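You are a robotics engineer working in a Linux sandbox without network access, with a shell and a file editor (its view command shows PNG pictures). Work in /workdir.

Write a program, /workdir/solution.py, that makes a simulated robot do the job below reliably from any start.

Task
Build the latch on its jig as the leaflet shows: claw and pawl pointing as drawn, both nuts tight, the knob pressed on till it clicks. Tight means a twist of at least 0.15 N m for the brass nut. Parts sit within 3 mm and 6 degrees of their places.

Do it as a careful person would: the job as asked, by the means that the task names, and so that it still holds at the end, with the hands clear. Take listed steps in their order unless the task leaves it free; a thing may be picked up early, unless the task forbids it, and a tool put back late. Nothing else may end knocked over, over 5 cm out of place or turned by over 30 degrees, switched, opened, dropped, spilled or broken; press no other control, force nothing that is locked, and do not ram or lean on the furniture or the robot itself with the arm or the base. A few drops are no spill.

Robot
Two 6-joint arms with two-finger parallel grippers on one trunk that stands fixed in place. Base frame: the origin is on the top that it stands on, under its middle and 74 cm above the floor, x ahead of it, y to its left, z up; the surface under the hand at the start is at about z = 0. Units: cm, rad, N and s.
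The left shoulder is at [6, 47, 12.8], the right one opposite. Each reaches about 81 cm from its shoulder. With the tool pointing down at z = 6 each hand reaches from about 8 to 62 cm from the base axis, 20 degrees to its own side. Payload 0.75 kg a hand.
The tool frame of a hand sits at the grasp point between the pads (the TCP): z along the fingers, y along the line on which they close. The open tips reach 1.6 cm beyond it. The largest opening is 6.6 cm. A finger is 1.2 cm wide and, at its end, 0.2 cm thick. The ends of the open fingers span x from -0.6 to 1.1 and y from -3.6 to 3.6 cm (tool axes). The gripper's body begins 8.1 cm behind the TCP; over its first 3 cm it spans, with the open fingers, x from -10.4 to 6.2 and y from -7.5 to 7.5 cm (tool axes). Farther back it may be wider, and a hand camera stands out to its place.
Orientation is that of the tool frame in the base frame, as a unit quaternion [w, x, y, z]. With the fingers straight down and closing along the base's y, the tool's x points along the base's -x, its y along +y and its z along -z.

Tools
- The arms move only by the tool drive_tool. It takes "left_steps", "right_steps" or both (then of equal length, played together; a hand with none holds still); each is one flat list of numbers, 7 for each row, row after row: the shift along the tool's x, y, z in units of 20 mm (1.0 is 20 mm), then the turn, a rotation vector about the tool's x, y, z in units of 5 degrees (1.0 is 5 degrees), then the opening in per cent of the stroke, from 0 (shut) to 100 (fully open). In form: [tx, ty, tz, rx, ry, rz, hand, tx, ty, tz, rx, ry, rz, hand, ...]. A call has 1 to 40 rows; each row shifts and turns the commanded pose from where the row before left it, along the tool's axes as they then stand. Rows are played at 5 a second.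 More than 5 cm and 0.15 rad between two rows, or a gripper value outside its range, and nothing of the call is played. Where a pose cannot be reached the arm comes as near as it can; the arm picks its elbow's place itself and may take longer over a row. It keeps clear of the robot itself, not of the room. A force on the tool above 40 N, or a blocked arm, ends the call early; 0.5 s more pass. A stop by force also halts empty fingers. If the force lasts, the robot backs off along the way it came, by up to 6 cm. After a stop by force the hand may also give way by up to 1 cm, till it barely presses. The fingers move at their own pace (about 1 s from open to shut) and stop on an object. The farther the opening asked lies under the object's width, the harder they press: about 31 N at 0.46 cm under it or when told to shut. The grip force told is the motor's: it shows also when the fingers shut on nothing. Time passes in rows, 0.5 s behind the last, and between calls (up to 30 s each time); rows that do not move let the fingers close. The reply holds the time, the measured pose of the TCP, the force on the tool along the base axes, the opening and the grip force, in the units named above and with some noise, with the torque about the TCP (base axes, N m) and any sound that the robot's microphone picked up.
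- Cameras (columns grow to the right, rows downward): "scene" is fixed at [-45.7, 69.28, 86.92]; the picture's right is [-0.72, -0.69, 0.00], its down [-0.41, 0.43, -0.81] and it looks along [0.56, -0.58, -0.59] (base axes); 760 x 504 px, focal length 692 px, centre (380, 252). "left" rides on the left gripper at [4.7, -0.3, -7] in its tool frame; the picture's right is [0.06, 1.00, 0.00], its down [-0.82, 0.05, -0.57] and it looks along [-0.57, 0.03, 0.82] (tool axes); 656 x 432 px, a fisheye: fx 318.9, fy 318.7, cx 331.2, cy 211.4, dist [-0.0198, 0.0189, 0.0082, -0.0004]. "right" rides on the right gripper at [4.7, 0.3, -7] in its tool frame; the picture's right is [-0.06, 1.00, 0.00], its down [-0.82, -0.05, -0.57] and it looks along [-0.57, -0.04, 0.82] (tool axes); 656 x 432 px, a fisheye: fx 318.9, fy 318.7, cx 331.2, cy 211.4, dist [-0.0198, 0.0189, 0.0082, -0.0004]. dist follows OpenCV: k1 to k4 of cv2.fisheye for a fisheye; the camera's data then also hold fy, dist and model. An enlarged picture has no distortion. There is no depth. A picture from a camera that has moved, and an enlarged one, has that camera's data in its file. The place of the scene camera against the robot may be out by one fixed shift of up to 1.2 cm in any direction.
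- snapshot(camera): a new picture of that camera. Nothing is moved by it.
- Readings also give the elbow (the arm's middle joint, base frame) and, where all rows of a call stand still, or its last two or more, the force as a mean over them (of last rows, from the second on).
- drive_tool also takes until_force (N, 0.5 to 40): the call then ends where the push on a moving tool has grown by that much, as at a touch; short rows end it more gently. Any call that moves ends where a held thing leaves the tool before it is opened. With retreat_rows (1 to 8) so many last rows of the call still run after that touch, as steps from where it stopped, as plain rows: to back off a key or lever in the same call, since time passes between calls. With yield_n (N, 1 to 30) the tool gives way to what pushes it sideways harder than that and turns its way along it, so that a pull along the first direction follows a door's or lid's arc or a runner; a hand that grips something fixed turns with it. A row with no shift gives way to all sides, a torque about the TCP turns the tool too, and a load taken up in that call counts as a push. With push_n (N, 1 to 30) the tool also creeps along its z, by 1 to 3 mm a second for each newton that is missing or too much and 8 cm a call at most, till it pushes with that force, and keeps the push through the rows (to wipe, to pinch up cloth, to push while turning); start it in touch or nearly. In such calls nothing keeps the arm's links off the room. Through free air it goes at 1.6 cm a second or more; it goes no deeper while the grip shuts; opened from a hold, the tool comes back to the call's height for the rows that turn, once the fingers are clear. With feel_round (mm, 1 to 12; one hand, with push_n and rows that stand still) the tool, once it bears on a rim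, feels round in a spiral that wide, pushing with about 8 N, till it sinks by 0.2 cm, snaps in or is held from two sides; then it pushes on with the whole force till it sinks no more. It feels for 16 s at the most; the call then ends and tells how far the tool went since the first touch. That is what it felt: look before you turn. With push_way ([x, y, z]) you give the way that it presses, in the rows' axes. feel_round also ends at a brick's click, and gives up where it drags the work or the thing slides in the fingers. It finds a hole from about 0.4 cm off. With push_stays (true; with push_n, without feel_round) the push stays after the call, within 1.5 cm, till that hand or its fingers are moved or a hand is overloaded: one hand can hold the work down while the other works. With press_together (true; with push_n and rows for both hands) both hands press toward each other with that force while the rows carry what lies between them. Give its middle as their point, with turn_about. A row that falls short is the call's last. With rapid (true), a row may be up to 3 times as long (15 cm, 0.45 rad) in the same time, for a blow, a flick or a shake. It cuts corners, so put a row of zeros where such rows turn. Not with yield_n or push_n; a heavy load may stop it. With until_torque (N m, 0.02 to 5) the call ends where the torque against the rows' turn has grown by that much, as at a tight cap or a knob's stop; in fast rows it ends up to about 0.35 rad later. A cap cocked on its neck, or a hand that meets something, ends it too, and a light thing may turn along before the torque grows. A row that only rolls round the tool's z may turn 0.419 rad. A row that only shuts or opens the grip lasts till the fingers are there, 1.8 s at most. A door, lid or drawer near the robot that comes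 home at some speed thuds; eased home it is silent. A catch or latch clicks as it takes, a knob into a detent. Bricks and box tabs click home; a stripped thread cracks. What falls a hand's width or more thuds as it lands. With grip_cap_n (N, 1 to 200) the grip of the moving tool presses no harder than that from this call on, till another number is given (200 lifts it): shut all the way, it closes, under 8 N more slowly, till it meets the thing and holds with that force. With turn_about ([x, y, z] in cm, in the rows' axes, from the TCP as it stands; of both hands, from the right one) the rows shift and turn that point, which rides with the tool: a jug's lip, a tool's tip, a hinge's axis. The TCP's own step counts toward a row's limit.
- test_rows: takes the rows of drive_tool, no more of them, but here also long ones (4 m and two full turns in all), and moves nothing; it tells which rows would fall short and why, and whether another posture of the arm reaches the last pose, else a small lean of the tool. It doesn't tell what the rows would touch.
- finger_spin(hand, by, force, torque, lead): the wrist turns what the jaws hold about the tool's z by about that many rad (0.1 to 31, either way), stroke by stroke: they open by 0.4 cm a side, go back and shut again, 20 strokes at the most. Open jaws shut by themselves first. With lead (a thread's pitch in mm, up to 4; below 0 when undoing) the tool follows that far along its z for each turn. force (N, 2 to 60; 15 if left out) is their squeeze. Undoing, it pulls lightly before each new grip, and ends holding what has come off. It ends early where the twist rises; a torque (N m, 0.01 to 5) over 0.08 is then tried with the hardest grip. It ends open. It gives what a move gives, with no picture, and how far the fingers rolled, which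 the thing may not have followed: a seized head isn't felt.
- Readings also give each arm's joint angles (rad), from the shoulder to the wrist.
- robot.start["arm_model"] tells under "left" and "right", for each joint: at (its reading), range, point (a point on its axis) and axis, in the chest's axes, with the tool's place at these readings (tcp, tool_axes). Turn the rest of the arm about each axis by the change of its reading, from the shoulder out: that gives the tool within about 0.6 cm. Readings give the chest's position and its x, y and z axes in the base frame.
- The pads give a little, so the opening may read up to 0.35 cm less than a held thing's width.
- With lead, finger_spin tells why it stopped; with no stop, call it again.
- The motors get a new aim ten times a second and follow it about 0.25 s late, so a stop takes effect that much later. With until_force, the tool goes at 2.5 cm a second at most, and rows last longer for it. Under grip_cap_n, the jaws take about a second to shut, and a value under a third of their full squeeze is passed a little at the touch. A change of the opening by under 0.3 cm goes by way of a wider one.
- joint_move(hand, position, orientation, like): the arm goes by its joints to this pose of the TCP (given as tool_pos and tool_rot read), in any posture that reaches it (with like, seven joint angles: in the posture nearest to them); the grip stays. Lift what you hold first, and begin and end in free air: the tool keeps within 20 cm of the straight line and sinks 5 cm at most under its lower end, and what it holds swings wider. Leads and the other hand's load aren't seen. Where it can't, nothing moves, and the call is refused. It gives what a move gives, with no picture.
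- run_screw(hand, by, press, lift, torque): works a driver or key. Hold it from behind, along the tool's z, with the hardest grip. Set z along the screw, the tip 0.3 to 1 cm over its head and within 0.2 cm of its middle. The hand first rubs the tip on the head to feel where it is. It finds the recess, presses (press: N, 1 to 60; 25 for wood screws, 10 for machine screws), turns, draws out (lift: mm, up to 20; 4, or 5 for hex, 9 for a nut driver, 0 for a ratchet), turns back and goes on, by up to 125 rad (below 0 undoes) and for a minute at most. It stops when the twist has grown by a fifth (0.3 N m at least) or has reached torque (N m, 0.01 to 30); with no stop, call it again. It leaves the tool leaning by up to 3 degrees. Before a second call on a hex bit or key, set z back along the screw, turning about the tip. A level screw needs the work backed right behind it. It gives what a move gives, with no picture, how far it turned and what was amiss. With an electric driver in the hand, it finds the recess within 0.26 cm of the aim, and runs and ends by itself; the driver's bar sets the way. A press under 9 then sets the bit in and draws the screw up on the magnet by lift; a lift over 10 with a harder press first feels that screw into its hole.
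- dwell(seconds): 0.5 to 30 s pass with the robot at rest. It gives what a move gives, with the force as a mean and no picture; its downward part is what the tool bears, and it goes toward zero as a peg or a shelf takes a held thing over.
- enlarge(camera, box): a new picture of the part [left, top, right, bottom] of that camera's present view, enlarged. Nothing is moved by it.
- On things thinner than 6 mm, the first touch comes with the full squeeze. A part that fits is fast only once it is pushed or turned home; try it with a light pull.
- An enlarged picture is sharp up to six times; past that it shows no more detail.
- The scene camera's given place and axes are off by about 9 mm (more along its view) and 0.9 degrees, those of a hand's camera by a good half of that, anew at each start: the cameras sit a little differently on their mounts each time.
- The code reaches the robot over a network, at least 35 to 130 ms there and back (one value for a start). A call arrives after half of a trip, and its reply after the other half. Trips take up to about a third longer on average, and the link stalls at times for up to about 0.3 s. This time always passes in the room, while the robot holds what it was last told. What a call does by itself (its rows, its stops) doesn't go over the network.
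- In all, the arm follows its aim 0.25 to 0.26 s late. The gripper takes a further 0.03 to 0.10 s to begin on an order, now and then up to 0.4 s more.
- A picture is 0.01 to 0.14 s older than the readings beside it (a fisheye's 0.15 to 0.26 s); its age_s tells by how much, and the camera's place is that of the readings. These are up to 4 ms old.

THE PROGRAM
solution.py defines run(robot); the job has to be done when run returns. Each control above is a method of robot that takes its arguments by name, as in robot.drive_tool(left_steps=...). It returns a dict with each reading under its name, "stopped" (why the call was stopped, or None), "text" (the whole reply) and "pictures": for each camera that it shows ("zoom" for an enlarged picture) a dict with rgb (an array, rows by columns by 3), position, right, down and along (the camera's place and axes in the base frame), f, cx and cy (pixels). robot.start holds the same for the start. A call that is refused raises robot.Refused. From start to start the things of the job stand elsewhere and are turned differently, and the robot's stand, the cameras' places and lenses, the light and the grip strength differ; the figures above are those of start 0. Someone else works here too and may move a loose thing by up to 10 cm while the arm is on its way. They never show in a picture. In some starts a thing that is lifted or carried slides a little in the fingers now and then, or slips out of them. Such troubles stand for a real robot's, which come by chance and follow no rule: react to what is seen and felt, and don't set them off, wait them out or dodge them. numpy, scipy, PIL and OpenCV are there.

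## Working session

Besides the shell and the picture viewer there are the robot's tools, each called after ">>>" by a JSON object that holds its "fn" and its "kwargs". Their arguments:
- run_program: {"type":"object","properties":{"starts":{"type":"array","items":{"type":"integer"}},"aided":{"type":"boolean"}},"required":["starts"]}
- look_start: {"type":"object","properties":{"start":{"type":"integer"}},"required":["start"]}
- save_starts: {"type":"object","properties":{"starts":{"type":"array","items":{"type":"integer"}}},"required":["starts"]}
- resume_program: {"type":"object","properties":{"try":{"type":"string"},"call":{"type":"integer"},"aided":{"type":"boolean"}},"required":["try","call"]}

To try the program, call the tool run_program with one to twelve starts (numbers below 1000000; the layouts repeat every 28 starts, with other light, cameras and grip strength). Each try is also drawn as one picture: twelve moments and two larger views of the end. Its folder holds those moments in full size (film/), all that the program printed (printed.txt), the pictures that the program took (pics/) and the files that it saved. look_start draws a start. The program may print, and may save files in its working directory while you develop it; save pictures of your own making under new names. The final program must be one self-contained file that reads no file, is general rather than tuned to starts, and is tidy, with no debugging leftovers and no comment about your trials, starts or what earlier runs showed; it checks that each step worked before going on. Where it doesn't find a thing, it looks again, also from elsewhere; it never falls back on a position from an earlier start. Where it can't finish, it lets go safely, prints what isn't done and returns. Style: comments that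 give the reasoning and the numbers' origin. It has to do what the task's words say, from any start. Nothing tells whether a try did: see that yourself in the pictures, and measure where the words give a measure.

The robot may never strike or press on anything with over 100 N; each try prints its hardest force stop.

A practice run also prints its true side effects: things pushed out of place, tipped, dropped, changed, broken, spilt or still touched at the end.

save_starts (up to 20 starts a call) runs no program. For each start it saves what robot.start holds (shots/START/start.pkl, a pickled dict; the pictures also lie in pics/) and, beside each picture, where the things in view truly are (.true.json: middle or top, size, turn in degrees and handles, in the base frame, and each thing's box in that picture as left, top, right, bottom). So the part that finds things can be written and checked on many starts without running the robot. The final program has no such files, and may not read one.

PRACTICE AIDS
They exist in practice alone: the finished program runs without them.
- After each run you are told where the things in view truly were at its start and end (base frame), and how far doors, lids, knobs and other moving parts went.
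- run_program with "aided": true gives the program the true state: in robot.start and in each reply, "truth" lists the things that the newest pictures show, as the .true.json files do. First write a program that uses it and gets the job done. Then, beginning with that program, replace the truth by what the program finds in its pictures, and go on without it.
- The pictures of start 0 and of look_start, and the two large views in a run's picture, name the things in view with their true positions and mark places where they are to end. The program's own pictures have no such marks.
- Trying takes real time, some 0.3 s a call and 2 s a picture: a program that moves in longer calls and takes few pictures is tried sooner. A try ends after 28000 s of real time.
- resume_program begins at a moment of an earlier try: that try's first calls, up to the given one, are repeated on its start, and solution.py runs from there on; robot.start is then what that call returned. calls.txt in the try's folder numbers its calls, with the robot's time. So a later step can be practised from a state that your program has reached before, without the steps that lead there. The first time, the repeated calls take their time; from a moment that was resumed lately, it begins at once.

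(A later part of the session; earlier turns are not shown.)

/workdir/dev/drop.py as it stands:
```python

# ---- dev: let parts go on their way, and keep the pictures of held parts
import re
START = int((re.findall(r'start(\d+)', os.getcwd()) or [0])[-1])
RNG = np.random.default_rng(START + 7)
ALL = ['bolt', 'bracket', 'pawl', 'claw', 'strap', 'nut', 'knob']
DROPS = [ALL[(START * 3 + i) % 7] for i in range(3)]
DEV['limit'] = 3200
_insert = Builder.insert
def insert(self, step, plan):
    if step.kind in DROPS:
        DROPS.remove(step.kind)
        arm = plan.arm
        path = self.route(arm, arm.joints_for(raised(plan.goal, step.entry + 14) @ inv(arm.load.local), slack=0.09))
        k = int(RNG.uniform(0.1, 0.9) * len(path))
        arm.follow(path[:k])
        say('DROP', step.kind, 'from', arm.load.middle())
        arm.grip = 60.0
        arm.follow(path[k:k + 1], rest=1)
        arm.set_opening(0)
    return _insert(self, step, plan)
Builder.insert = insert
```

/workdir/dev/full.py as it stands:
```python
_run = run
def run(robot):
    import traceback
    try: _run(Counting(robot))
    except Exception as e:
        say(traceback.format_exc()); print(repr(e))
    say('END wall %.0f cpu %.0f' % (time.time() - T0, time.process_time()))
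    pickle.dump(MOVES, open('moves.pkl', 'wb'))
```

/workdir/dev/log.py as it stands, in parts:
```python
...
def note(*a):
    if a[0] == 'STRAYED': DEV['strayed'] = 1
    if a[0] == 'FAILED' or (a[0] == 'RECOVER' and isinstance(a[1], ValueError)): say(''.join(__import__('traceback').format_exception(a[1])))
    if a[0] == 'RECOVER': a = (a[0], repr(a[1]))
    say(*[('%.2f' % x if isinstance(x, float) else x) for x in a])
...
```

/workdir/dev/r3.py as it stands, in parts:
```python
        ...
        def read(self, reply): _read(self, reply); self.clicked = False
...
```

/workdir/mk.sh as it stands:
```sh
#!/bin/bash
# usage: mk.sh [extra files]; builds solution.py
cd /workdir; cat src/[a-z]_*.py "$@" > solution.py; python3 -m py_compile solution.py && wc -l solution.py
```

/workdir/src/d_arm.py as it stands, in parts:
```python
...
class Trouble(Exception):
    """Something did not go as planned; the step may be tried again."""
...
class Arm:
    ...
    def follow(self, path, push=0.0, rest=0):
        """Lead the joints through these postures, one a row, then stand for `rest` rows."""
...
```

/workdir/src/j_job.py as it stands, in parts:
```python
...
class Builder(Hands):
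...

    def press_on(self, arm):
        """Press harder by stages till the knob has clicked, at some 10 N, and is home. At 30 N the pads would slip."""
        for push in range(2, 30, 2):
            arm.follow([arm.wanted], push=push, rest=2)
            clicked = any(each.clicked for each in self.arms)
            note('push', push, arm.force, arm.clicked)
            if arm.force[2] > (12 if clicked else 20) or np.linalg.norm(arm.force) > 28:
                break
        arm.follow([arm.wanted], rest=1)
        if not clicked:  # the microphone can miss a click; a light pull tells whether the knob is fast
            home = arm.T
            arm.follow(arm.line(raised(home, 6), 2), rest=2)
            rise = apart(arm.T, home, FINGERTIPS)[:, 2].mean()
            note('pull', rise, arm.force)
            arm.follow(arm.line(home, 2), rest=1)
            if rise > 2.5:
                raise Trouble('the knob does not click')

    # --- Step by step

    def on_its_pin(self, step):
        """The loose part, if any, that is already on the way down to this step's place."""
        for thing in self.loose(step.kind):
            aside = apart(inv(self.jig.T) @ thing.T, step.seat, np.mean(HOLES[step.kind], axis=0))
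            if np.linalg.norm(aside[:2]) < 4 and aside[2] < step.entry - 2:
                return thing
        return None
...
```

```bash
cd /workdir; grep -v "creep\|miss \|  v" runs/036_start213/log.txt | cut -c1-200
```

```text
    0 PLAN knob left 0.51 0.00 0.08
 1088 refound 1.29
 1099 grip knob 16.60 18.00 [-0.42 -0.15  0.53  0.   -0.    0.  ]
 1102 load knob 16.60 [-0.02 -0.33 -0.04] [ 0.08 -0.12  0.25]
 1106 load knob 16.60 [-0.03 -0.07 -0.06] [-0.04  0.09 -0.01]
 1110 load knob 16.60 [ 0.13 -0.06  0.05] [-0.05  0.05 -0.01]
 1115 down 11.80 [-0.14  0.66  0.91] [-0.7  0.9  1.7]
 1116 down 9.80 [ 0.41 -0.14  1.22] [-0.4 -0.1  1.7]
 1118 down 7.30 [-0.22  0.09  1.73] [ 0.5 -0.8  1.4]
 1119 down 4.30 [-0.38 -0.2   1.44] [-0.1 -0.7  2.9]
 1120 down 0.00 [-0.45 -0.17  1.25] [-1.1 -0.1  3. ]
 1120 load knob 16.60 [-0.12  0.36 -0.18] [ 0.04 -0.08  0.03]
 1120 heights [1.34]
 1122   ! call 629 drive_tool None | left joints allow a turn about the tool's z of: [2.094, -3.84] / heard: snap
 1122 push 2 [-0.3 -0.5 11.3] False
 1123 push 4 [ 0.9 -1.8 15.7] False
 1124 push 6 [-0.3 -0.9 20.9] False
 1127 pull 2.20 [ 0.2 -1.  -6.9]
 1130 PULL 2 [-0.01 -0.    0.2 ] [-1.9  2.3 -2.7] 16.599999999999998
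 1131 PULL 4 [-0.14 -0.3   2.1 ] [ 1.2 -2.1 -6.1] 16.599999999999998
 1132 PULL 6 [-0.24 -0.4   2.5 ] [-0.9  0.1 -6.9] 16.599999999999998
 1134 PULL 8 [-0.57 -0.54  4.21] [-0.5 -0.3 -7.8] 16.599999999999998
 1135 PULL 10 [-0.58 -0.64  4.91] [ 0.6 -1.8 -9.5] 16.5
 1136   ! call 640 drive_tool None | left joints allow a turn about the tool's z of: [2.094, -3.84] / heard: pop
 1136 PULL 12 [-0.   -0.56  9.  ] [-0.7 -1.5 -3.9] 16.5
 1137 PULL 14 [ 0.33 -0.71 12.38] [ 1.3 -1.9 -3.7] 16.5
 1138 PULL 16 [ 0.75 -1.45 15.17] [ 0.1 -0.7 -3.6] 16.599999999999998
 1140 PULL 18 [ 0.6  -1.13 16.88] [ 1.8 -1.1 -4.3] 16.599999999999998
 1141 PULL 20 [ 0.38 -1.13 17.97] [ 0.1 -1.5 -3.6] 16.599999999999998
 1142 PULL 22 [ 0.38 -0.84 18.87] [ 0.6 -1.1 -3.8] 16.599999999999998
 1143 PULL 24 [ 0.37 -0.65 20.56] [ 1.4 -1.6 -3.7] 16.599999999999998
 1143 loose now
 1148 FREE [-0.33  0.22  3.48] [ 1.2 -3.9 -2.6]
```

```bash
cd /workdir; python3 - <<'E'
p='src/j_job.py'; s=open(p).read()
old=s[s.index('    def press_on'):s.index('    # --- Step by step')]
new='''    def press_on(self, arm):
        """Press harder by stages till the knob has clicked, which takes some 10 N. At 30 N the pads would slip.

        The microphone can miss a click, so a knob that bears twice that force counts as on, too.
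        """
        for push in range(2, 30, 2):
            arm.follow([arm.wanted], push=push, rest=2)
            note('push', push, arm.force, arm.clicked)
            home = arm.force[2] > (12 if any(each.clicked for each in self.arms) else 21)
            if home or np.linalg.norm(arm.force) > 30:
                break
        arm.follow([arm.wanted], rest=1)
        if not home:
            raise Trouble('the knob does not click')

'''
open(p,'w').write(s.replace(old,new))
E
awk '$1>=225 && $1<=320' runs/035_start220/log.txt | grep -v "creep\|miss \|down " | cut -c1-170 | tail -32
```

```text
  237   v25 l jig ok sup 0.95 shown 0.48 sur 0 [ 0.   -0.01 -0.16] [ 0.    0.05 -0.  ] post 0.94 
  237   v25 l bolt ok sup 0.78 shown 0.65 sur 1 [ 0.2   0.07 -0.36] [-0.09  0.15 -0.6 ] post 0.71 
  237 load bolt 9.40 [-0.15 -0.13  0.28] [-0.21  0.13  0.58]
  249   v26 l jig ok sup 0.93 shown 0.49 sur 1 [-0.12 -0.02 -0.12] [ 0.01  0.05 -0.02] post 0.94 
  249   v26 l bolt ok sup 0.83 shown 0.65 sur 0 [-0.11  0.03 -0.17] [ 0.08 -0.1  -0.3 ] post 0.82 
  249 load bolt 9.40 [-0.    0.09  0.1 ] [ 0.03 -0.1   0.31]
  261   v27 l jig ok sup 0.96 shown 0.43 sur 1 [ 0.17 -0.08  0.02] [-0.01  0.03 -0.01] post 0.96 
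  261   v27 l bolt ok sup 0.85 shown 0.57 sur 1 [ 0.15 -0.55  0.31] [-0.79  0.43  1.08] post 0.83 
  261 load bolt 9.40 [ 0.4  -0.25 -0.03] [-0.04  0.87 -1.1 ]
  261 heights [-0.47]
  261 before release [   0.27   -0.23   -0.47    0.38   -0.57 -119.25]
  269   v28 l jig ok sup 0.96 shown 0.52 sur 0 [ 0.04 -0.16  0.15] [-0.03  0.01  0.01] post 0.96 
  269 STRAYED bolt 0.80 0.84
  269   v28 l bolt ok sup 0.84 shown 0.89 sur 1 [-0.08 -1.27  5.01] [ 0.54 -0.35  1.71] post 0.86 
  269 INSPECT left bolt [1.06 0.04] [4.88] 0.64 1.71
  277   v29 l jig ok sup 0.85 shown 0.87 sur 2 [0.32 0.5  0.12] [ 0.08 -0.09  0.  ] post 0.82 
  277   v29 l bolt ok sup 0.81 shown 0.88 sur 1 [ 0.32  0.61 -2.27] [-0.71 -0.62  0.01] post 0.77 
  277 INSPECT left bolt [0.74 0.58] [2.75] 1.02 1.51
  277 RECOVER Trouble('the left bolt does not sit right')
  277 PLAN left bolt left 1.63 0.11 0.08
  294   v30 l bolt ok sup 0.93 shown 0.88 sur 2 [ 0.26  0.95 -2.44] [-0.01  0.29  0.38] post 0.91 
  294 refound 1.86
  298   v31 l bolt ok sup 0.93 shown 0.82 sur 2 [-0.02  0.04 -1.38] [ 0.2   0.2  -0.24] post 0.92 
  304 grip bolt 9.10 10.80 [-0.15 -0.79  0.84  0.    0.    0.  ]
  307   v32 l bolt ok sup 0.92 shown 0.64 sur 4 [-1.23  0.1  -0.54] [ 0.07  0.56 -1.7 ] post 0.93 
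  307 load bolt 9.10 [-0.85 -0.72  0.02] [ 0.04 -0.45  1.74]
  308   v33 l jig ok sup 0.83 shown 0.51 sur 1 [ 0.11  0.35 -0.27] [0.07 0.14 0.06] post 0.82 
  308   v33 l bolt ok sup 0.86 shown 0.63 sur 1 [-0.16  0.   -0.52] [ 0.12 -0.03 -0.78] post 0.86 
  308 load bolt 9.10 [-0.13 -0.1   0.22] [-0.09  0.09  0.77]
  314   v34 l jig ok sup 0.80 shown 0.49 sur 1 [ 0.07 -0.19 -0.11] [-0.05  0.04 -0.03] post 0.83 
  314   v34 l bolt ok sup 0.82 shown 0.65 sur 1 [-0.08 -0.24 -0.55] [-0.03 -0.03 -0.05] post 0.79 
  314 load bolt 9.10 [-0.09  0.09  0.18] [-0.06  0.02  0.03]
```

```bash
cd /workdir; ./mk.sh dev/log.py dev/full.py dev/drop.py
```

```text
2395 solution.py
```

>>> {"fn": "run_program", "kwargs": {"starts": [224,225,226,227,228,229,230,231,232,233,234,235], "aided": false}}

```text
start 224: the program ran to its end; ended at 1487 s after 726 calls; force stops 0; side effects: none; picture: runs/037_start224/film.png
truly, at the start (base frame, cm): latch bracket middle [25.8, 19.0, 1.1], turned 108.0 degrees; pivot bolt middle [5.5, -15.6, 1.8], turned -75.0 degrees; pivot bolt middle [22.3, -0.7, 1.8], turned -101.0 degrees; forked claw middle [45.7, -20.5, 0.4], turned 140.0 degrees; latch pawl middle [55.2, -42.1, 1.0], turned 31.0 degrees; cover strap middle [39.3, -32.3, 1.4], turned -122.0 degrees; brass nut middle [30.5, -19.6, 0.8], turned -53.0 degrees; brass nut middle [11.7, -6.0, 0.8], turned 22.0 degrees; release knob middle [30.5, 6.9, 1.3], turned 43.0 degrees; strap rest middle [39.3, -32.3, 0.6], turned -122.0 degrees; bracket rest middle [38.0, 20.0, 0.6], turned -90.0 degrees; leaflet middle [61.7, -8.9, 13.3], turned -90.0 degrees
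truly, at the end (base frame, cm): latch bracket middle [38.4, -6.9, 4.1], turned -89.0 degrees; pivot bolt middle [37.6, -3.9, 4.0], turned 86.0 degrees; pivot bolt middle [38.3, -10.7, 4.0], turned 28.0 degrees; forked claw middle [36.6, -10.6, 3.7], turned -89.0 degrees; latch pawl middle [38.9, -4.8, 4.3], turned -88.0 degrees; cover strap middle [38.0, -7.3, 4.3], turned 96.0 degrees; brass nut middle [37.6, -3.9, 5.3], turned -72.0 degrees; brass nut middle [38.3, -10.7, 5.3], turned -90.0 degrees; release knob middle [40.3, -2.0, 5.4], turned 29.0 degrees; strap rest middle [39.2, -32.3, 0.6], turned -122.0 degrees; bracket rest middle [38.0, 20.0, 0.6], turned -90.0 degrees

start 225: the program ran to its end; ended at 1656 s after 786 calls; force stops 0; side effects: none; picture: runs/037_start225/film.png
truly, at the start (base frame, cm): latch bracket middle [30.5, 33.9, 1.1], turned -171.0 degrees; pivot bolt middle [41.3, -15.9, 1.8], turned 2.0 degrees; pivot bolt middle [18.9, 1.9, 1.8], turned 74.0 degrees; forked claw middle [45.7, -23.6, 0.4], turned 145.0 degrees; latch pawl middle [29.2, -14.5, 1.0], turned 56.0 degrees; cover strap middle [36.4, -25.1, 1.4], turned -102.0 degrees; brass nut middle [27.7, 11.3, 0.8], turned -60.0 degrees; brass nut middle [20.4, -36.7, 0.8], turned -14.0 degrees; release knob middle [49.2, -30.1, 1.3], turned 106.0 degrees; bracket rest middle [35.0, 25.1, 0.6], turned -64.0 degrees; strap rest middle [36.4, -25.1, 0.6], turned -102.0 degrees; leaflet middle [61.0, -4.9, 13.3], turned -91.0 degrees
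truly, at the end (base frame, cm): latch bracket middle [38.5, -1.9, 4.1], turned -91.0 degrees; pivot bolt middle [38.3, -5.7, 4.0], turned 85.0 degrees; pivot bolt middle [37.6, 1.1, 4.0], turned -154.0 degrees; forked claw middle [36.6, -5.5, 3.7], turned -91.0 degrees; latch pawl middle [38.9, 0.1, 4.3], turned -90.0 degrees; cover strap middle [37.9, -2.3, 4.3], turned -84.0 degrees; brass nut middle [37.6, 1.1, 5.3], turned -15.0 degrees; brass nut middle [38.3, -5.7, 5.3], turned -164.0 degrees; release knob middle [40.4, 2.9, 5.4], turned 55.0 degrees; strap rest middle [36.3, -25.2, 0.6], turned -103.0 degrees; bracket rest middle [35.0, 25.1, 0.6], turned -64.0 degrees

start 226: the program ran to its end; ended at 1790 s after 1186 calls; force stops 0; side effects: none; picture: runs/037_start226/film.png
truly, at the start (base frame, cm): latch bracket middle [36.8, 29.7, 1.7], turned -7.0 degrees; pivot bolt middle [20.4, 12.3, 1.8], turned -38.0 degrees; pivot bolt middle [15.1, 15.8, 1.8], turned 108.0 degrees; forked claw middle [25.1, 4.3, 0.4], turned -99.0 degrees; latch pawl middle [29.8, -16.9, 1.0], turned -9.0 degrees; cover strap middle [44.4, -23.2, 1.4], turned -91.0 degrees; brass nut middle [44.9, -4.3, 0.8], turned 179.0 degrees; brass nut middle [37.0, -5.8, 0.8], turned 167.0 degrees; release knob middle [38.3, -11.8, 1.3], turned -146.0 degrees; bracket rest middle [35.2, 21.2, 0.6], turned -73.0 degrees; strap rest middle [44.4, -23.2, 0.6], turned -91.0 degrees; leaflet middle [59.6, 6.8, 13.3], turned -90.0 degrees
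truly, at the end (base frame, cm): latch bracket middle [38.4, 8.0, 4.1], turned -89.0 degrees; pivot bolt middle [37.6, 11.1, 4.0], turned 26.0 degrees; pivot bolt middle [38.3, 4.3, 4.0], turned 145.0 degrees; forked claw middle [36.6, 4.4, 3.7], turned -90.0 degrees; latch pawl middle [38.9, 10.1, 4.3], turned -92.0 degrees; cover strap middle [37.9, 7.7, 4.3], turned 96.0 degrees; brass nut middle [37.6, 11.1, 5.3], turned -112.0 degrees; brass nut middle [38.3, 4.3, 5.3], turned -28.0 degrees; release knob middle [40.5, 12.8, 5.4], turned -46.0 degrees; bracket rest middle [31.0, 22.6, 0.6], turned -76.0 degrees; strap rest middle [44.4, -23.2, 0.6], turned -91.0 degrees

start 227: the program ran to its end; ended at 2190 s after 814 calls; force stops 0; side effects: none; picture: runs/037_start227/film.png
truly, at the start (base frame, cm): latch bracket middle [15.6, 1.7, 1.4], turned -52.0 degrees; pivot bolt middle [20.7, -26.0, 1.8], turned -74.0 degrees; pivot bolt middle [42.1, -22.7, 1.8], turned -16.0 degrees; forked claw middle [16.6, -36.9, 0.4], turned -96.0 degrees; latch pawl middle [27.7, -34.6, 1.0], turned 99.0 degrees; cover strap middle [38.9, -31.7, 1.4], turned -73.0 degrees; brass nut middle [31.9, 9.6, 0.8], turned 32.0 degrees; brass nut middle [47.9, -36.0, 0.8], turned -68.0 degrees; release knob middle [26.9, -26.7, 1.3], turned -166.0 degrees; bracket rest middle [23.7, 5.9, 0.6], turned -78.0 degrees; strap rest middle [38.9, -31.7, 0.6], turned -73.0 degrees; leaflet middle [57.1, -9.4, 13.3], turned -88.0 degrees
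truly, at the end (base frame, cm): latch bracket middle [33.5, -12.0, 4.1], turned -90.0 degrees; pivot bolt middle [32.6, -8.9, 4.0], turned 148.0 degrees; pivot bolt middle [33.3, -15.7, 4.0], turned -149.0 degrees; forked claw middle [16.6, -36.9, 0.4], turned -96.0 degrees; latch pawl middle [33.7, -17.5, 3.8], turned -127.0 degrees; cover strap middle [38.9, -31.7, 1.4], turned -73.0 degrees; brass nut middle [31.9, 9.6, 0.8], turned 32.0 degrees; brass nut middle [47.9, -36.0, 0.8], turned -68.0 degrees; release knob middle [26.9, -26.7, 1.3], turned -166.0 degrees; strap rest middle [38.9, -31.7, 0.6], turned -73.0 degrees; leaflet middle [57.1, -9.4, 13.3], turned -88.0 degrees
Not done: the pawl is not to be found. Not fitted: pawl, claw, strap, left nut, right nut, knob.

start 228: the program ran to its end; ended at 1534 s after 811 calls; force stops 0; side effects: none; picture: runs/037_start228/film.png
truly, at the start (base frame, cm): latch bracket middle [35.3, 29.9, 2.3], turned 170.0 degrees; pivot bolt middle [35.7, -13.7, 1.8], turned -112.0 degrees; pivot bolt middle [36.8, 14.4, 1.8], turned 59.0 degrees; forked claw middle [47.7, -32.6, 0.4], turned 172.0 degrees; latch pawl middle [36.1, -41.4, 1.0], turned 138.0 degrees; cover strap middle [32.3, -30.8, 1.4], turned -67.0 degrees; brass nut middle [10.1, 9.7, 0.8], turned -78.0 degrees; brass nut middle [45.3, -17.6, 0.8], turned 67.0 degrees; release knob middle [43.5, 8.7, 1.3], turned 101.0 degrees; bracket rest middle [32.5, 30.1, 0.6], turned -108.0 degrees; leaflet middle [62.4, -2.0, 13.3], turned -90.0 degrees; strap rest middle [32.3, -30.8, 0.6], turned -67.0 degrees
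truly, at the end (base frame, cm): latch bracket middle [38.5, -2.0, 4.1], turned -91.0 degrees; pivot bolt middle [38.3, -5.7, 4.0], turned 87.0 degrees; pivot bolt middle [37.6, 1.1, 4.0], turned 26.0 degrees; forked claw middle [36.6, -5.6, 3.7], turned -89.0 degrees; latch pawl middle [38.9, 0.1, 4.3], turned -90.0 degrees; cover strap middle [38.0, -2.3, 4.3], turned 96.0 degrees; brass nut middle [37.6, 1.1, 5.3], turned -148.0 degrees; brass nut middle [38.3, -5.7, 5.3], turned -105.0 degrees; release knob middle [40.4, 2.9, 5.4], turned 115.0 degrees; bracket rest middle [32.5, 30.1, 0.6], turned -108.0 degrees; strap rest middle [32.3, -30.9, 0.6], turned -67.0 degrees

start 229: the program ran to its end; ended at 1506 s after 754 calls; force stops 0; side effects: none; picture: runs/037_start229/film.png
truly, at the start (base frame, cm): latch bracket middle [28.5, 0.5, 1.6], turned -33.0 degrees; pivot bolt middle [20.5, 22.7, 1.8], turned 49.0 degrees; pivot bolt middle [39.0, 20.2, 1.8], turned -95.0 degrees; forked claw middle [23.3, -19.6, 0.4], turned -131.0 degrees; latch pawl middle [34.8, -30.5, 1.0], turned 42.0 degrees; cover strap middle [44.8, -18.9, 1.4], turned -113.0 degrees; brass nut middle [41.1, 15.2, 0.8], turned -69.0 degrees; brass nut middle [42.0, -8.8, 0.8], turned -142.0 degrees; release knob middle [26.7, 21.9, 1.3], turned -32.0 degrees; bracket rest middle [38.0, 30.0, 0.6], turned -90.0 degrees; strap rest middle [44.8, -18.9, 0.6], turned -113.0 degrees; leaflet middle [61.5, 4.2, 13.3], turned -93.0 degrees
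truly, at the end (base frame, cm): latch bracket middle [38.5, 3.1, 4.1], turned -90.0 degrees; pivot bolt middle [37.6, 6.1, 4.0], turned -34.0 degrees; pivot bolt middle [38.3, -0.7, 4.0], turned -35.0 degrees; forked claw middle [36.6, -0.5, 3.7], turned -91.0 degrees; latch pawl middle [38.9, 5.1, 4.3], turned -89.0 degrees; cover strap middle [37.9, 2.7, 4.3], turned 95.0 degrees; brass nut middle [37.6, 6.1, 5.3], turned -23.0 degrees; brass nut middle [38.3, -0.7, 5.3], turned 156.0 degrees; release knob middle [40.4, 8.0, 5.4], turned -159.0 degrees; bracket rest middle [38.0, 30.0, 0.6], turned -90.0 degrees; strap rest middle [45.0, -19.1, 0.6], turned -110.0 degrees

start 230: the program ran to its end; ended at 1414 s after 794 calls; force stops 0; side effects: none; picture: runs/037_start230/film.png
truly, at the start (base frame, cm): latch bracket middle [19.9, 9.2, 1.8], turned -116.0 degrees; pivot bolt middle [10.2, -4.2, 1.8], turned -18.0 degrees; pivot bolt middle [32.2, -6.8, 1.8], turned -62.0 degrees; forked claw middle [20.0, -49.7, 0.4], turned -22.0 degrees; latch pawl middle [24.3, -21.1, 1.0], turned -175.0 degrees; cover strap middle [22.9, -37.7, 1.4], turned -92.0 degrees; brass nut middle [5.4, -17.5, 0.8], turned 114.0 degrees; brass nut middle [30.9, -0.4, 0.8], turned 172.0 degrees; release knob middle [8.4, -13.2, 1.3], turned 112.0 degrees; strap rest middle [22.9, -37.7, 0.6], turned -92.0 degrees; leaflet middle [47.4, -7.0, 13.3], turned -90.0 degrees
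truly, at the end (base frame, cm): latch bracket middle [23.4, -6.9, 4.1], turned -90.0 degrees; pivot bolt middle [22.6, -3.9, 4.0], turned -34.0 degrees; pivot bolt middle [23.3, -10.7, 4.0], turned -154.0 degrees; forked claw middle [21.5, -10.5, 3.7], turned -90.0 degrees; latch pawl middle [23.9, -4.9, 4.3], turned -88.0 degrees; cover strap middle [23.0, -7.3, 4.3], turned -84.0 degrees; brass nut middle [22.6, -3.9, 5.3], turned 55.0 degrees; brass nut middle [23.3, -10.7, 5.3], turned -149.0 degrees; release knob middle [25.3, -2.0, 5.4], turned -166.0 degrees; strap rest middle [22.9, -37.8, 0.6], turned -94.0 degrees; bracket rest middle [16.4, 15.2, 0.6], turned -60.0 degrees; leaflet middle [47.4, -7.0, 13.3], turned -90.0 degrees

start 231: the program ran to its end; ended at 2407 s after 905 calls; force stops 0; side effects: none; picture: runs/037_start231/film.png
truly, at the start (base frame, cm): latch bracket middle [21.3, 10.9, 1.1], turned -50.0 degrees; pivot bolt middle [34.8, 3.8, 1.8], turned 23.0 degrees; pivot bolt middle [46.3, -10.5, 1.8], turned -155.0 degrees; forked claw middle [28.8, -29.4, 0.4], turned -172.0 degrees; latch pawl middle [44.5, -44.4, 1.0], turned -70.0 degrees; cover strap middle [40.3, -22.4, 1.4], turned -99.0 degrees; brass nut middle [42.1, 4.8, 0.8], turned -164.0 degrees; brass nut middle [19.3, -16.5, 0.8], turned 171.0 degrees; release knob middle [45.9, -22.3, 1.3], turned -175.0 degrees; bracket rest middle [30.9, 17.8, 0.6], turned -91.0 degrees; strap rest middle [40.3, -22.4, 0.6], turned -99.0 degrees; leaflet middle [61.1, -7.4, 13.3], turned -86.0 degrees
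truly, at the end (base frame, cm): latch bracket middle [38.4, -6.9, 4.1], turned -90.0 degrees; pivot bolt middle [38.3, -10.7, 4.0], turned -90.0 degrees; pivot bolt middle [37.6, -3.9, 4.0], turned 150.0 degrees; forked claw middle [28.8, -29.4, 0.4], turned -172.0 degrees; latch pawl middle [38.2, -5.4, 3.8], turned -174.0 degrees; cover strap middle [40.3, -22.4, 1.4], turned -99.0 degrees; brass nut middle [42.1, 4.8, 0.8], turned -164.0 degrees; brass nut middle [19.3, -16.5, 0.8], turned 171.0 degrees; release knob middle [45.9, -22.3, 1.3], turned -175.0 degrees; strap rest middle [40.3, -22.4, 0.6], turned -99.0 degrees; bracket rest middle [30.9, 17.8, 0.6], turned -91.0 degrees
Not done: the pawl is not to be found. Not fitted: pawl, claw, strap, left nut, right nut, knob.

start 232: the program ran to its end; ended at 1377 s after 665 calls; force stops 0; side effects: none; picture: runs/037_start232/film.png
truly, at the start (base frame, cm): latch bracket middle [22.9, 27.6, 1.6], turned -105.0 degrees; pivot bolt middle [29.9, 12.2, 1.8], turned -69.0 degrees; pivot bolt middle [20.7, 1.8, 1.8], turned 160.0 degrees; forked claw middle [25.9, -20.2, 0.4], turned 89.0 degrees; latch pawl middle [38.6, -44.7, 1.0], turned 130.0 degrees; cover strap middle [40.8, -26.5, 1.4], turned -125.0 degrees; brass nut middle [25.0, -37.7, 0.8], turned -98.0 degrees; brass nut middle [24.3, -29.2, 0.8], turned 20.0 degrees; release knob middle [37.1, 5.8, 1.3], turned -100.0 degrees; strap rest middle [40.8, -26.5, 0.6], turned -125.0 degrees; leaflet middle [53.1, 3.7, 13.3], turned -93.0 degrees; bracket rest middle [32.3, 27.6, 0.6], turned -54.0 degrees
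truly, at the end (base frame, cm): latch bracket middle [33.4, -6.9, 4.1], turned -89.0 degrees; pivot bolt middle [33.3, -10.7, 4.0], turned -94.0 degrees; pivot bolt middle [32.6, -3.9, 4.0], turned 146.0 degrees; forked claw middle [31.6, -10.5, 3.7], turned -90.0 degrees; latch pawl middle [33.9, -4.9, 4.3], turned -89.0 degrees; cover strap middle [32.9, -7.3, 4.3], turned -84.0 degrees; brass nut middle [33.3, -10.7, 5.3], turned 106.0 degrees; brass nut middle [32.6, -3.9, 5.3], turned 1.0 degrees; release knob middle [35.3, -2.1, 5.4], turned -115.0 degrees; bracket rest middle [32.2, 27.6, 0.6], turned -54.0 degrees; strap rest middle [40.8, -26.5, 0.6], turned -125.0 degrees

start 233: the program ran to its end; ended at 1613 s after 1008 calls; force stops 0; side effects: none; picture: runs/037_start233/film.png
truly, at the start (base frame, cm): latch bracket middle [18.9, 23.2, 2.3], turned -91.0 degrees; pivot bolt middle [29.7, 20.2, 1.8], turned -67.0 degrees; pivot bolt middle [9.8, 4.8, 1.8], turned -102.0 degrees; forked claw middle [37.3, 11.2, 0.4], turned 45.0 degrees; latch pawl middle [15.5, -11.5, 1.0], turned 173.0 degrees; cover strap middle [29.7, -15.4, 1.4], turned -99.0 degrees; brass nut middle [17.6, 7.2, 0.8], turned -131.0 degrees; brass nut middle [15.8, -27.1, 0.8], turned -159.0 degrees; release knob middle [13.7, -1.3, 1.3], turned 115.0 degrees; strap rest middle [29.7, -15.4, 0.6], turned -99.0 degrees; leaflet middle [52.5, 4.7, 13.3], turned -90.0 degrees; bracket rest middle [14.7, 24.2, 0.6], turned -65.0 degrees
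truly, at the end (base frame, cm): latch bracket middle [28.5, 3.1, 4.1], turned -90.0 degrees; pivot bolt middle [27.6, 6.1, 4.0], turned -34.0 degrees; pivot bolt middle [28.3, -0.7, 4.0], turned 26.0 degrees; forked claw middle [26.6, -0.5, 3.7], turned -89.0 degrees; latch pawl middle [29.0, 5.2, 4.3], turned -88.0 degrees; cover strap middle [28.0, 2.7, 4.3], turned 96.0 degrees; brass nut middle [27.6, 6.1, 5.3], turned 132.0 degrees; brass nut middle [28.3, -0.7, 5.3], turned 18.0 degrees; release knob middle [30.4, 8.0, 5.4], turned -39.0 degrees; bracket rest middle [14.3, 24.1, 0.6], turned -66.0 degrees; strap rest middle [29.8, -15.5, 0.6], turned -99.0 degrees

start 234: the program ran to its end; ended at 1621 s after 855 calls; force stops 0; side effects: none; picture: runs/037_start234/film.png
truly, at the start (base frame, cm): latch bracket middle [26.9, 12.3, 2.0], turned 149.0 degrees; pivot bolt middle [11.4, -0.9, 1.8], turned -14.0 degrees; pivot bolt middle [41.4, -0.7, 1.8], turned -99.0 degrees; forked claw middle [20.2, -2.2, 0.4], turned 99.0 degrees; latch pawl middle [32.4, -22.2, 1.0], turned 22.0 degrees; cover strap middle [39.5, -36.6, 1.4], turned -72.0 degrees; brass nut middle [23.9, -17.7, 0.8], turned -100.0 degrees; brass nut middle [18.7, -12.3, 0.8], turned -25.0 degrees; release knob middle [26.3, -31.5, 1.3], turned 131.0 degrees; strap rest middle [39.5, -36.6, 0.6], turned -72.0 degrees; bracket rest middle [23.4, 17.7, 0.6], turned -99.0 degrees; leaflet middle [54.9, -15.3, 13.3], turned -87.0 degrees
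truly, at the end (base frame, cm): latch bracket middle [33.4, -6.9, 4.1], turned -89.0 degrees; pivot bolt middle [32.6, -3.9, 4.0], turned -33.0 degrees; pivot bolt middle [33.3, -10.7, 4.0], turned -35.0 degrees; forked claw middle [31.6, -10.5, 3.7], turned -91.0 degrees; latch pawl middle [33.9, -4.9, 4.3], turned -91.0 degrees; cover strap middle [33.0, -7.3, 4.3], turned -84.0 degrees; brass nut middle [32.6, -3.9, 5.3], turned -177.0 degrees; brass nut middle [33.3, -10.7, 5.3], turned 108.0 degrees; release knob middle [35.4, -2.1, 5.4], turned 55.0 degrees; strap rest middle [39.5, -36.6, 0.6], turned -72.0 degrees; bracket rest middle [23.5, 17.8, 0.6], turned -97.0 degrees; leaflet middle [54.9, -15.3, 13.3], turned -87.0 degrees

start 235: the program ran to its end; ended at 492 s after 357 calls; force stops 0; side effects: none; picture: runs/037_start235/film.png
truly, at the start (base frame, cm): latch bracket middle [22.0, 23.6, 1.6], turned -26.0 degrees; pivot bolt middle [12.7, -10.2, 1.8], turned -31.0 degrees; pivot bolt middle [39.1, 10.2, 1.8], turned -111.0 degrees; forked claw middle [44.4, -47.1, 0.4], turned 150.0 degrees; latch pawl middle [23.5, -45.6, 1.0], turned -6.0 degrees; cover strap middle [44.8, -34.7, 1.4], turned -112.0 degrees; brass nut middle [18.3, -1.5, 0.8], turned 64.0 degrees; brass nut middle [19.8, -11.1, 0.8], turned 97.0 degrees; release knob middle [31.6, -29.9, 1.3], turned -91.0 degrees; strap rest middle [44.8, -34.7, 0.6], turned -112.0 degrees; leaflet middle [56.2, -3.1, 13.3], turned -91.0 degrees; bracket rest middle [29.6, 26.1, 0.6], turned -66.0 degrees
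truly, at the end (base frame, cm): latch bracket middle [33.4, -6.9, 4.1], turned -90.0 degrees; pivot bolt middle [32.6, -3.9, 4.0], turned 30.0 degrees; pivot bolt middle [33.3, -10.7, 4.0], turned 150.0 degrees; forked claw middle [44.4, -47.1, 0.4], turned 150.0 degrees; latch pawl middle [23.5, -45.6, 1.0], turned -6.0 degrees; cover strap middle [44.8, -34.7, 1.4], turned -112.0 degrees; brass nut middle [18.3, -1.5, 0.8], turned 64.0 degrees; brass nut middle [12.2, -15.8, 0.8], turned 94.0 degrees; release knob middle [31.6, -29.9, 1.3], turned -91.0 degrees; strap rest middle [44.8, -34.7, 0.6], turned -112.0 degrees; bracket rest middle [29.6, 26.1, 0.6], turned -66.0 degrees
Not done: it found no way there; nothing moved. Not fitted: pawl, claw, strap, left nut, right nut, knob.
```

```bash
cd /workdir; for s in 227 231 235 226; do echo == $s; grep "DROP\|RECOVER\|RELAY\|REFUSED\|! call\|patch.*180\|FAILED" runs/037_start$s/log.txt | cut -c1-200 | head -30; done; tail -42 runs/037_start235/log.txt | cut -c1-220 | head -30
```

```text
== 227
  414 DROP pawl from [ 330.98 -169.88   97.48]
  416 RECOVER Missing('the pawl is lost from sight')
  596 RECOVER Trouble('the pawl is not to be found')
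  775 RECOVER Trouble('the pawl is not to be found')
  954 RECOVER Trouble('the pawl is not to be found')
 1140 RECOVER Trouble('the pawl is not to be found')
 1342 RECOVER Trouble('the pawl is not to be found')
 1549 RECOVER Trouble('the pawl is not to be found')
 1755 RECOVER Trouble('the pawl is not to be found')
 1975 RECOVER Trouble('the pawl is not to be found')
 2184 FAILED the pawl is not to be found
== 231
  132 DROP bolt from [ 456.86 -105.02   84.85]
  135 RECOVER Missing('the bolt is lost from sight')
  310 RELAY bracket left 1.57 0.00 [175.26  46.55   0.  ] 0.67 0.00
  383 DROP bracket from [364.57 -53.81 105.55]
  386 RECOVER Missing('the bracket is lost from sight')
  569 DROP pawl from [403.15 -95.96 105.02]
  572 RECOVER Missing('the pawl is lost from sight')
  746 RECOVER Trouble('the pawl is not to be found')
  945 RECOVER Trouble('the pawl is not to be found')
 1141 RECOVER Trouble('the pawl is not to be found')
 1346 RECOVER Trouble('the pawl is not to be found')
 1569 RECOVER Trouble('the pawl is not to be found')
 1773 RECOVER Trouble('the pawl is not to be found')
 1986 RECOVER Trouble('the pawl is not to be found')
 2198 RECOVER Trouble('the pawl is not to be found')
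 2401 FAILED the pawl is not to be found
== 235
  150 DROP bolt from [143.09 -92.55  61.94]
  152 RECOVER Missing('the bolt is lost from sight')
  325 RELAY bracket left 1.16 0.00 [124.21 150.91   0.  ] 6.94 0.00
  484   ! call 304 drive_tool None | right hand out of reach, approached as far as the arm can: row 2 (row 2: the arm would meet the robot's body; short by 0.3 cm and 0.0 rad) / right joints allow a t
  484 RECOVER Trouble('the right arm fell short')
  484   ! REFUSED joint_move it found no way there; nothing moved
  484   ! REFUSED joint_move it found no way there; nothing moved
  484   ! REFUSED joint_move it found no way there; nothing moved
  484   ! REFUSED joint_move it found no way there; nothing moved
  484 RECOVER Trouble('it found no way there; nothing moved')
  484   ! REFUSED joint_move it found no way there; nothing moved
  484   ! REFUSED joint_move it found no way there; nothing moved
  484   ! REFUSED joint_move it found no way there; nothing moved
  484   ! REFUSED joint_move it found no way there; nothing moved
  484 RECOVER Trouble('it found no way there; nothing moved')
  484   ! REFUSED joint_move it found no way there; nothing moved
  484   ! REFUSED joint_move it found no way there; nothing moved
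  484   ! REFUSED joint_move it found no way there; nothing moved
  484   ! REFUSED joint_move it found no way there; nothing moved
  484 RECOVER Trouble('it found no way there; nothing moved')
  484   ! REFUSED joint_move it found no way there; nothing moved
  484   ! REFUSED joint_move it found no way there; nothing moved
  484   ! REFUSED joint_move it found no way there; nothing moved
  484   ! REFUSED joint_move it found no way there; nothing moved
  484 RECOVER Trouble('it found no way there; nothing moved')
  484   ! REFUSED joint_move it found no way there; nothing moved
  484   ! REFUSED joint_move it found no way there; nothing moved
  484   ! REFUSED joint_move it found no way there; nothing moved
  484   ! REFUSED joint_move it found no way there; nothing moved
  484 RECOVER Trouble('it found no way there; nothing moved')
== 226
  185 DROP bolt from [175.7  145.57  66.64]
  188 RECOVER Missing('the bolt is lost from sight')
  320 RELAY right bolt left 3.76 1.78 [131.76  28.06   1.71] 101.07 11.00
  517 DROP bracket from [377.67 173.85  97.58]
  520 RECOVER Missing('the bracket is lost from sight')
  904 RELAY left nut right 0.95 0.11 [205.   0.   0.] 0.01 0.00
 1118   ! call 627 drive_tool stopped in row 4 (left hand): the torque grew by the amount asked; the commanded pose is now the measured one | left joints allow a turn about the tool's z of: [4.887, -1
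 1170 RELAY right nut right 0.84 0.00 [205.   0.   0.] 0.01 0.00
 1468   ! call 919 drive_tool stopped in row 7 (left hand): the torque grew by the amount asked; the commanded pose is now the measured one | left joints allow a turn about the tool's z of: [1.92, -4.
 1536 DROP knob from [401.72 -56.74  60.68]
 1539 RECOVER Missing('the knob is lost from sight')
 1576 RELAY knob right 2.71 0.00 [196.86  10.09   7.85] 86.69 86.05
 1698 RECOVER Trouble('the right hand cannot reach along its way')
 1777   ! call 1179 drive_tool None | left joints allow a turn about the tool's z of: [3.84, -2.269] / heard: snap

Traceback (most recent call last):
  File "solution.py", line 2255, in run
    builder.build()
    ~~~~~~~~~~~~~^^
  File "solution.py", line 2237, in build
    self.persist(self.fit, step)
    ~~~~~~~~~~~~^^^^^^^^^^^^^^^^
  File "solution.py", line 2226, in persist
    raise trouble
  File "solution.py", line 2223, in persist
    return action(*arguments)
  File "solution.py", line 2131, in fit
    plan = self.fetch(step)
  File "solution.py", line 1881, in fetch
    self.pick(thing, plan.arm, plan.grip)
    ~~~~~~~~~^^^^^^^^^^^^^^^^^^^^^^^^^^^^
  File "solution.py", line 1724, in pick
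    self.take_hold(thing, arm, grip)
    ~~~~~~~~~~~~~~^^^^^^^^^^^^^^^^^^
  File "solution.py", line 1698, in take_hold
    self.travel(arm, arm.joints_for(thing.T @ grip.T @ shift(0, 0, -STANDOFF), slack=0.05), grip.width + SPARE)
    ~~~~~~~~~~~^^^^^^^^^^^^^^^^^^^^^^^^^^^^^^^^^^^^^^^^^^^^^^^^^^^^^^^^^^^^^^^^^^^^^^^^^^^^^^^^^^^^^^^^^^^^^^^^
  File "solution.py", line 1156, in travel
    arm.follow(self.route(arm, goal), rest=2)
    ~~~~~~~~~~^^^^^^^^^^^^^^^^^^^^^^^^^^^^^^^
  File "solution.py", line 865, in follow
    self.restate_aim()
    ~~~~~~~~~~~~~~~~^^
  File "solution.py", line 841, in restate_aim
```

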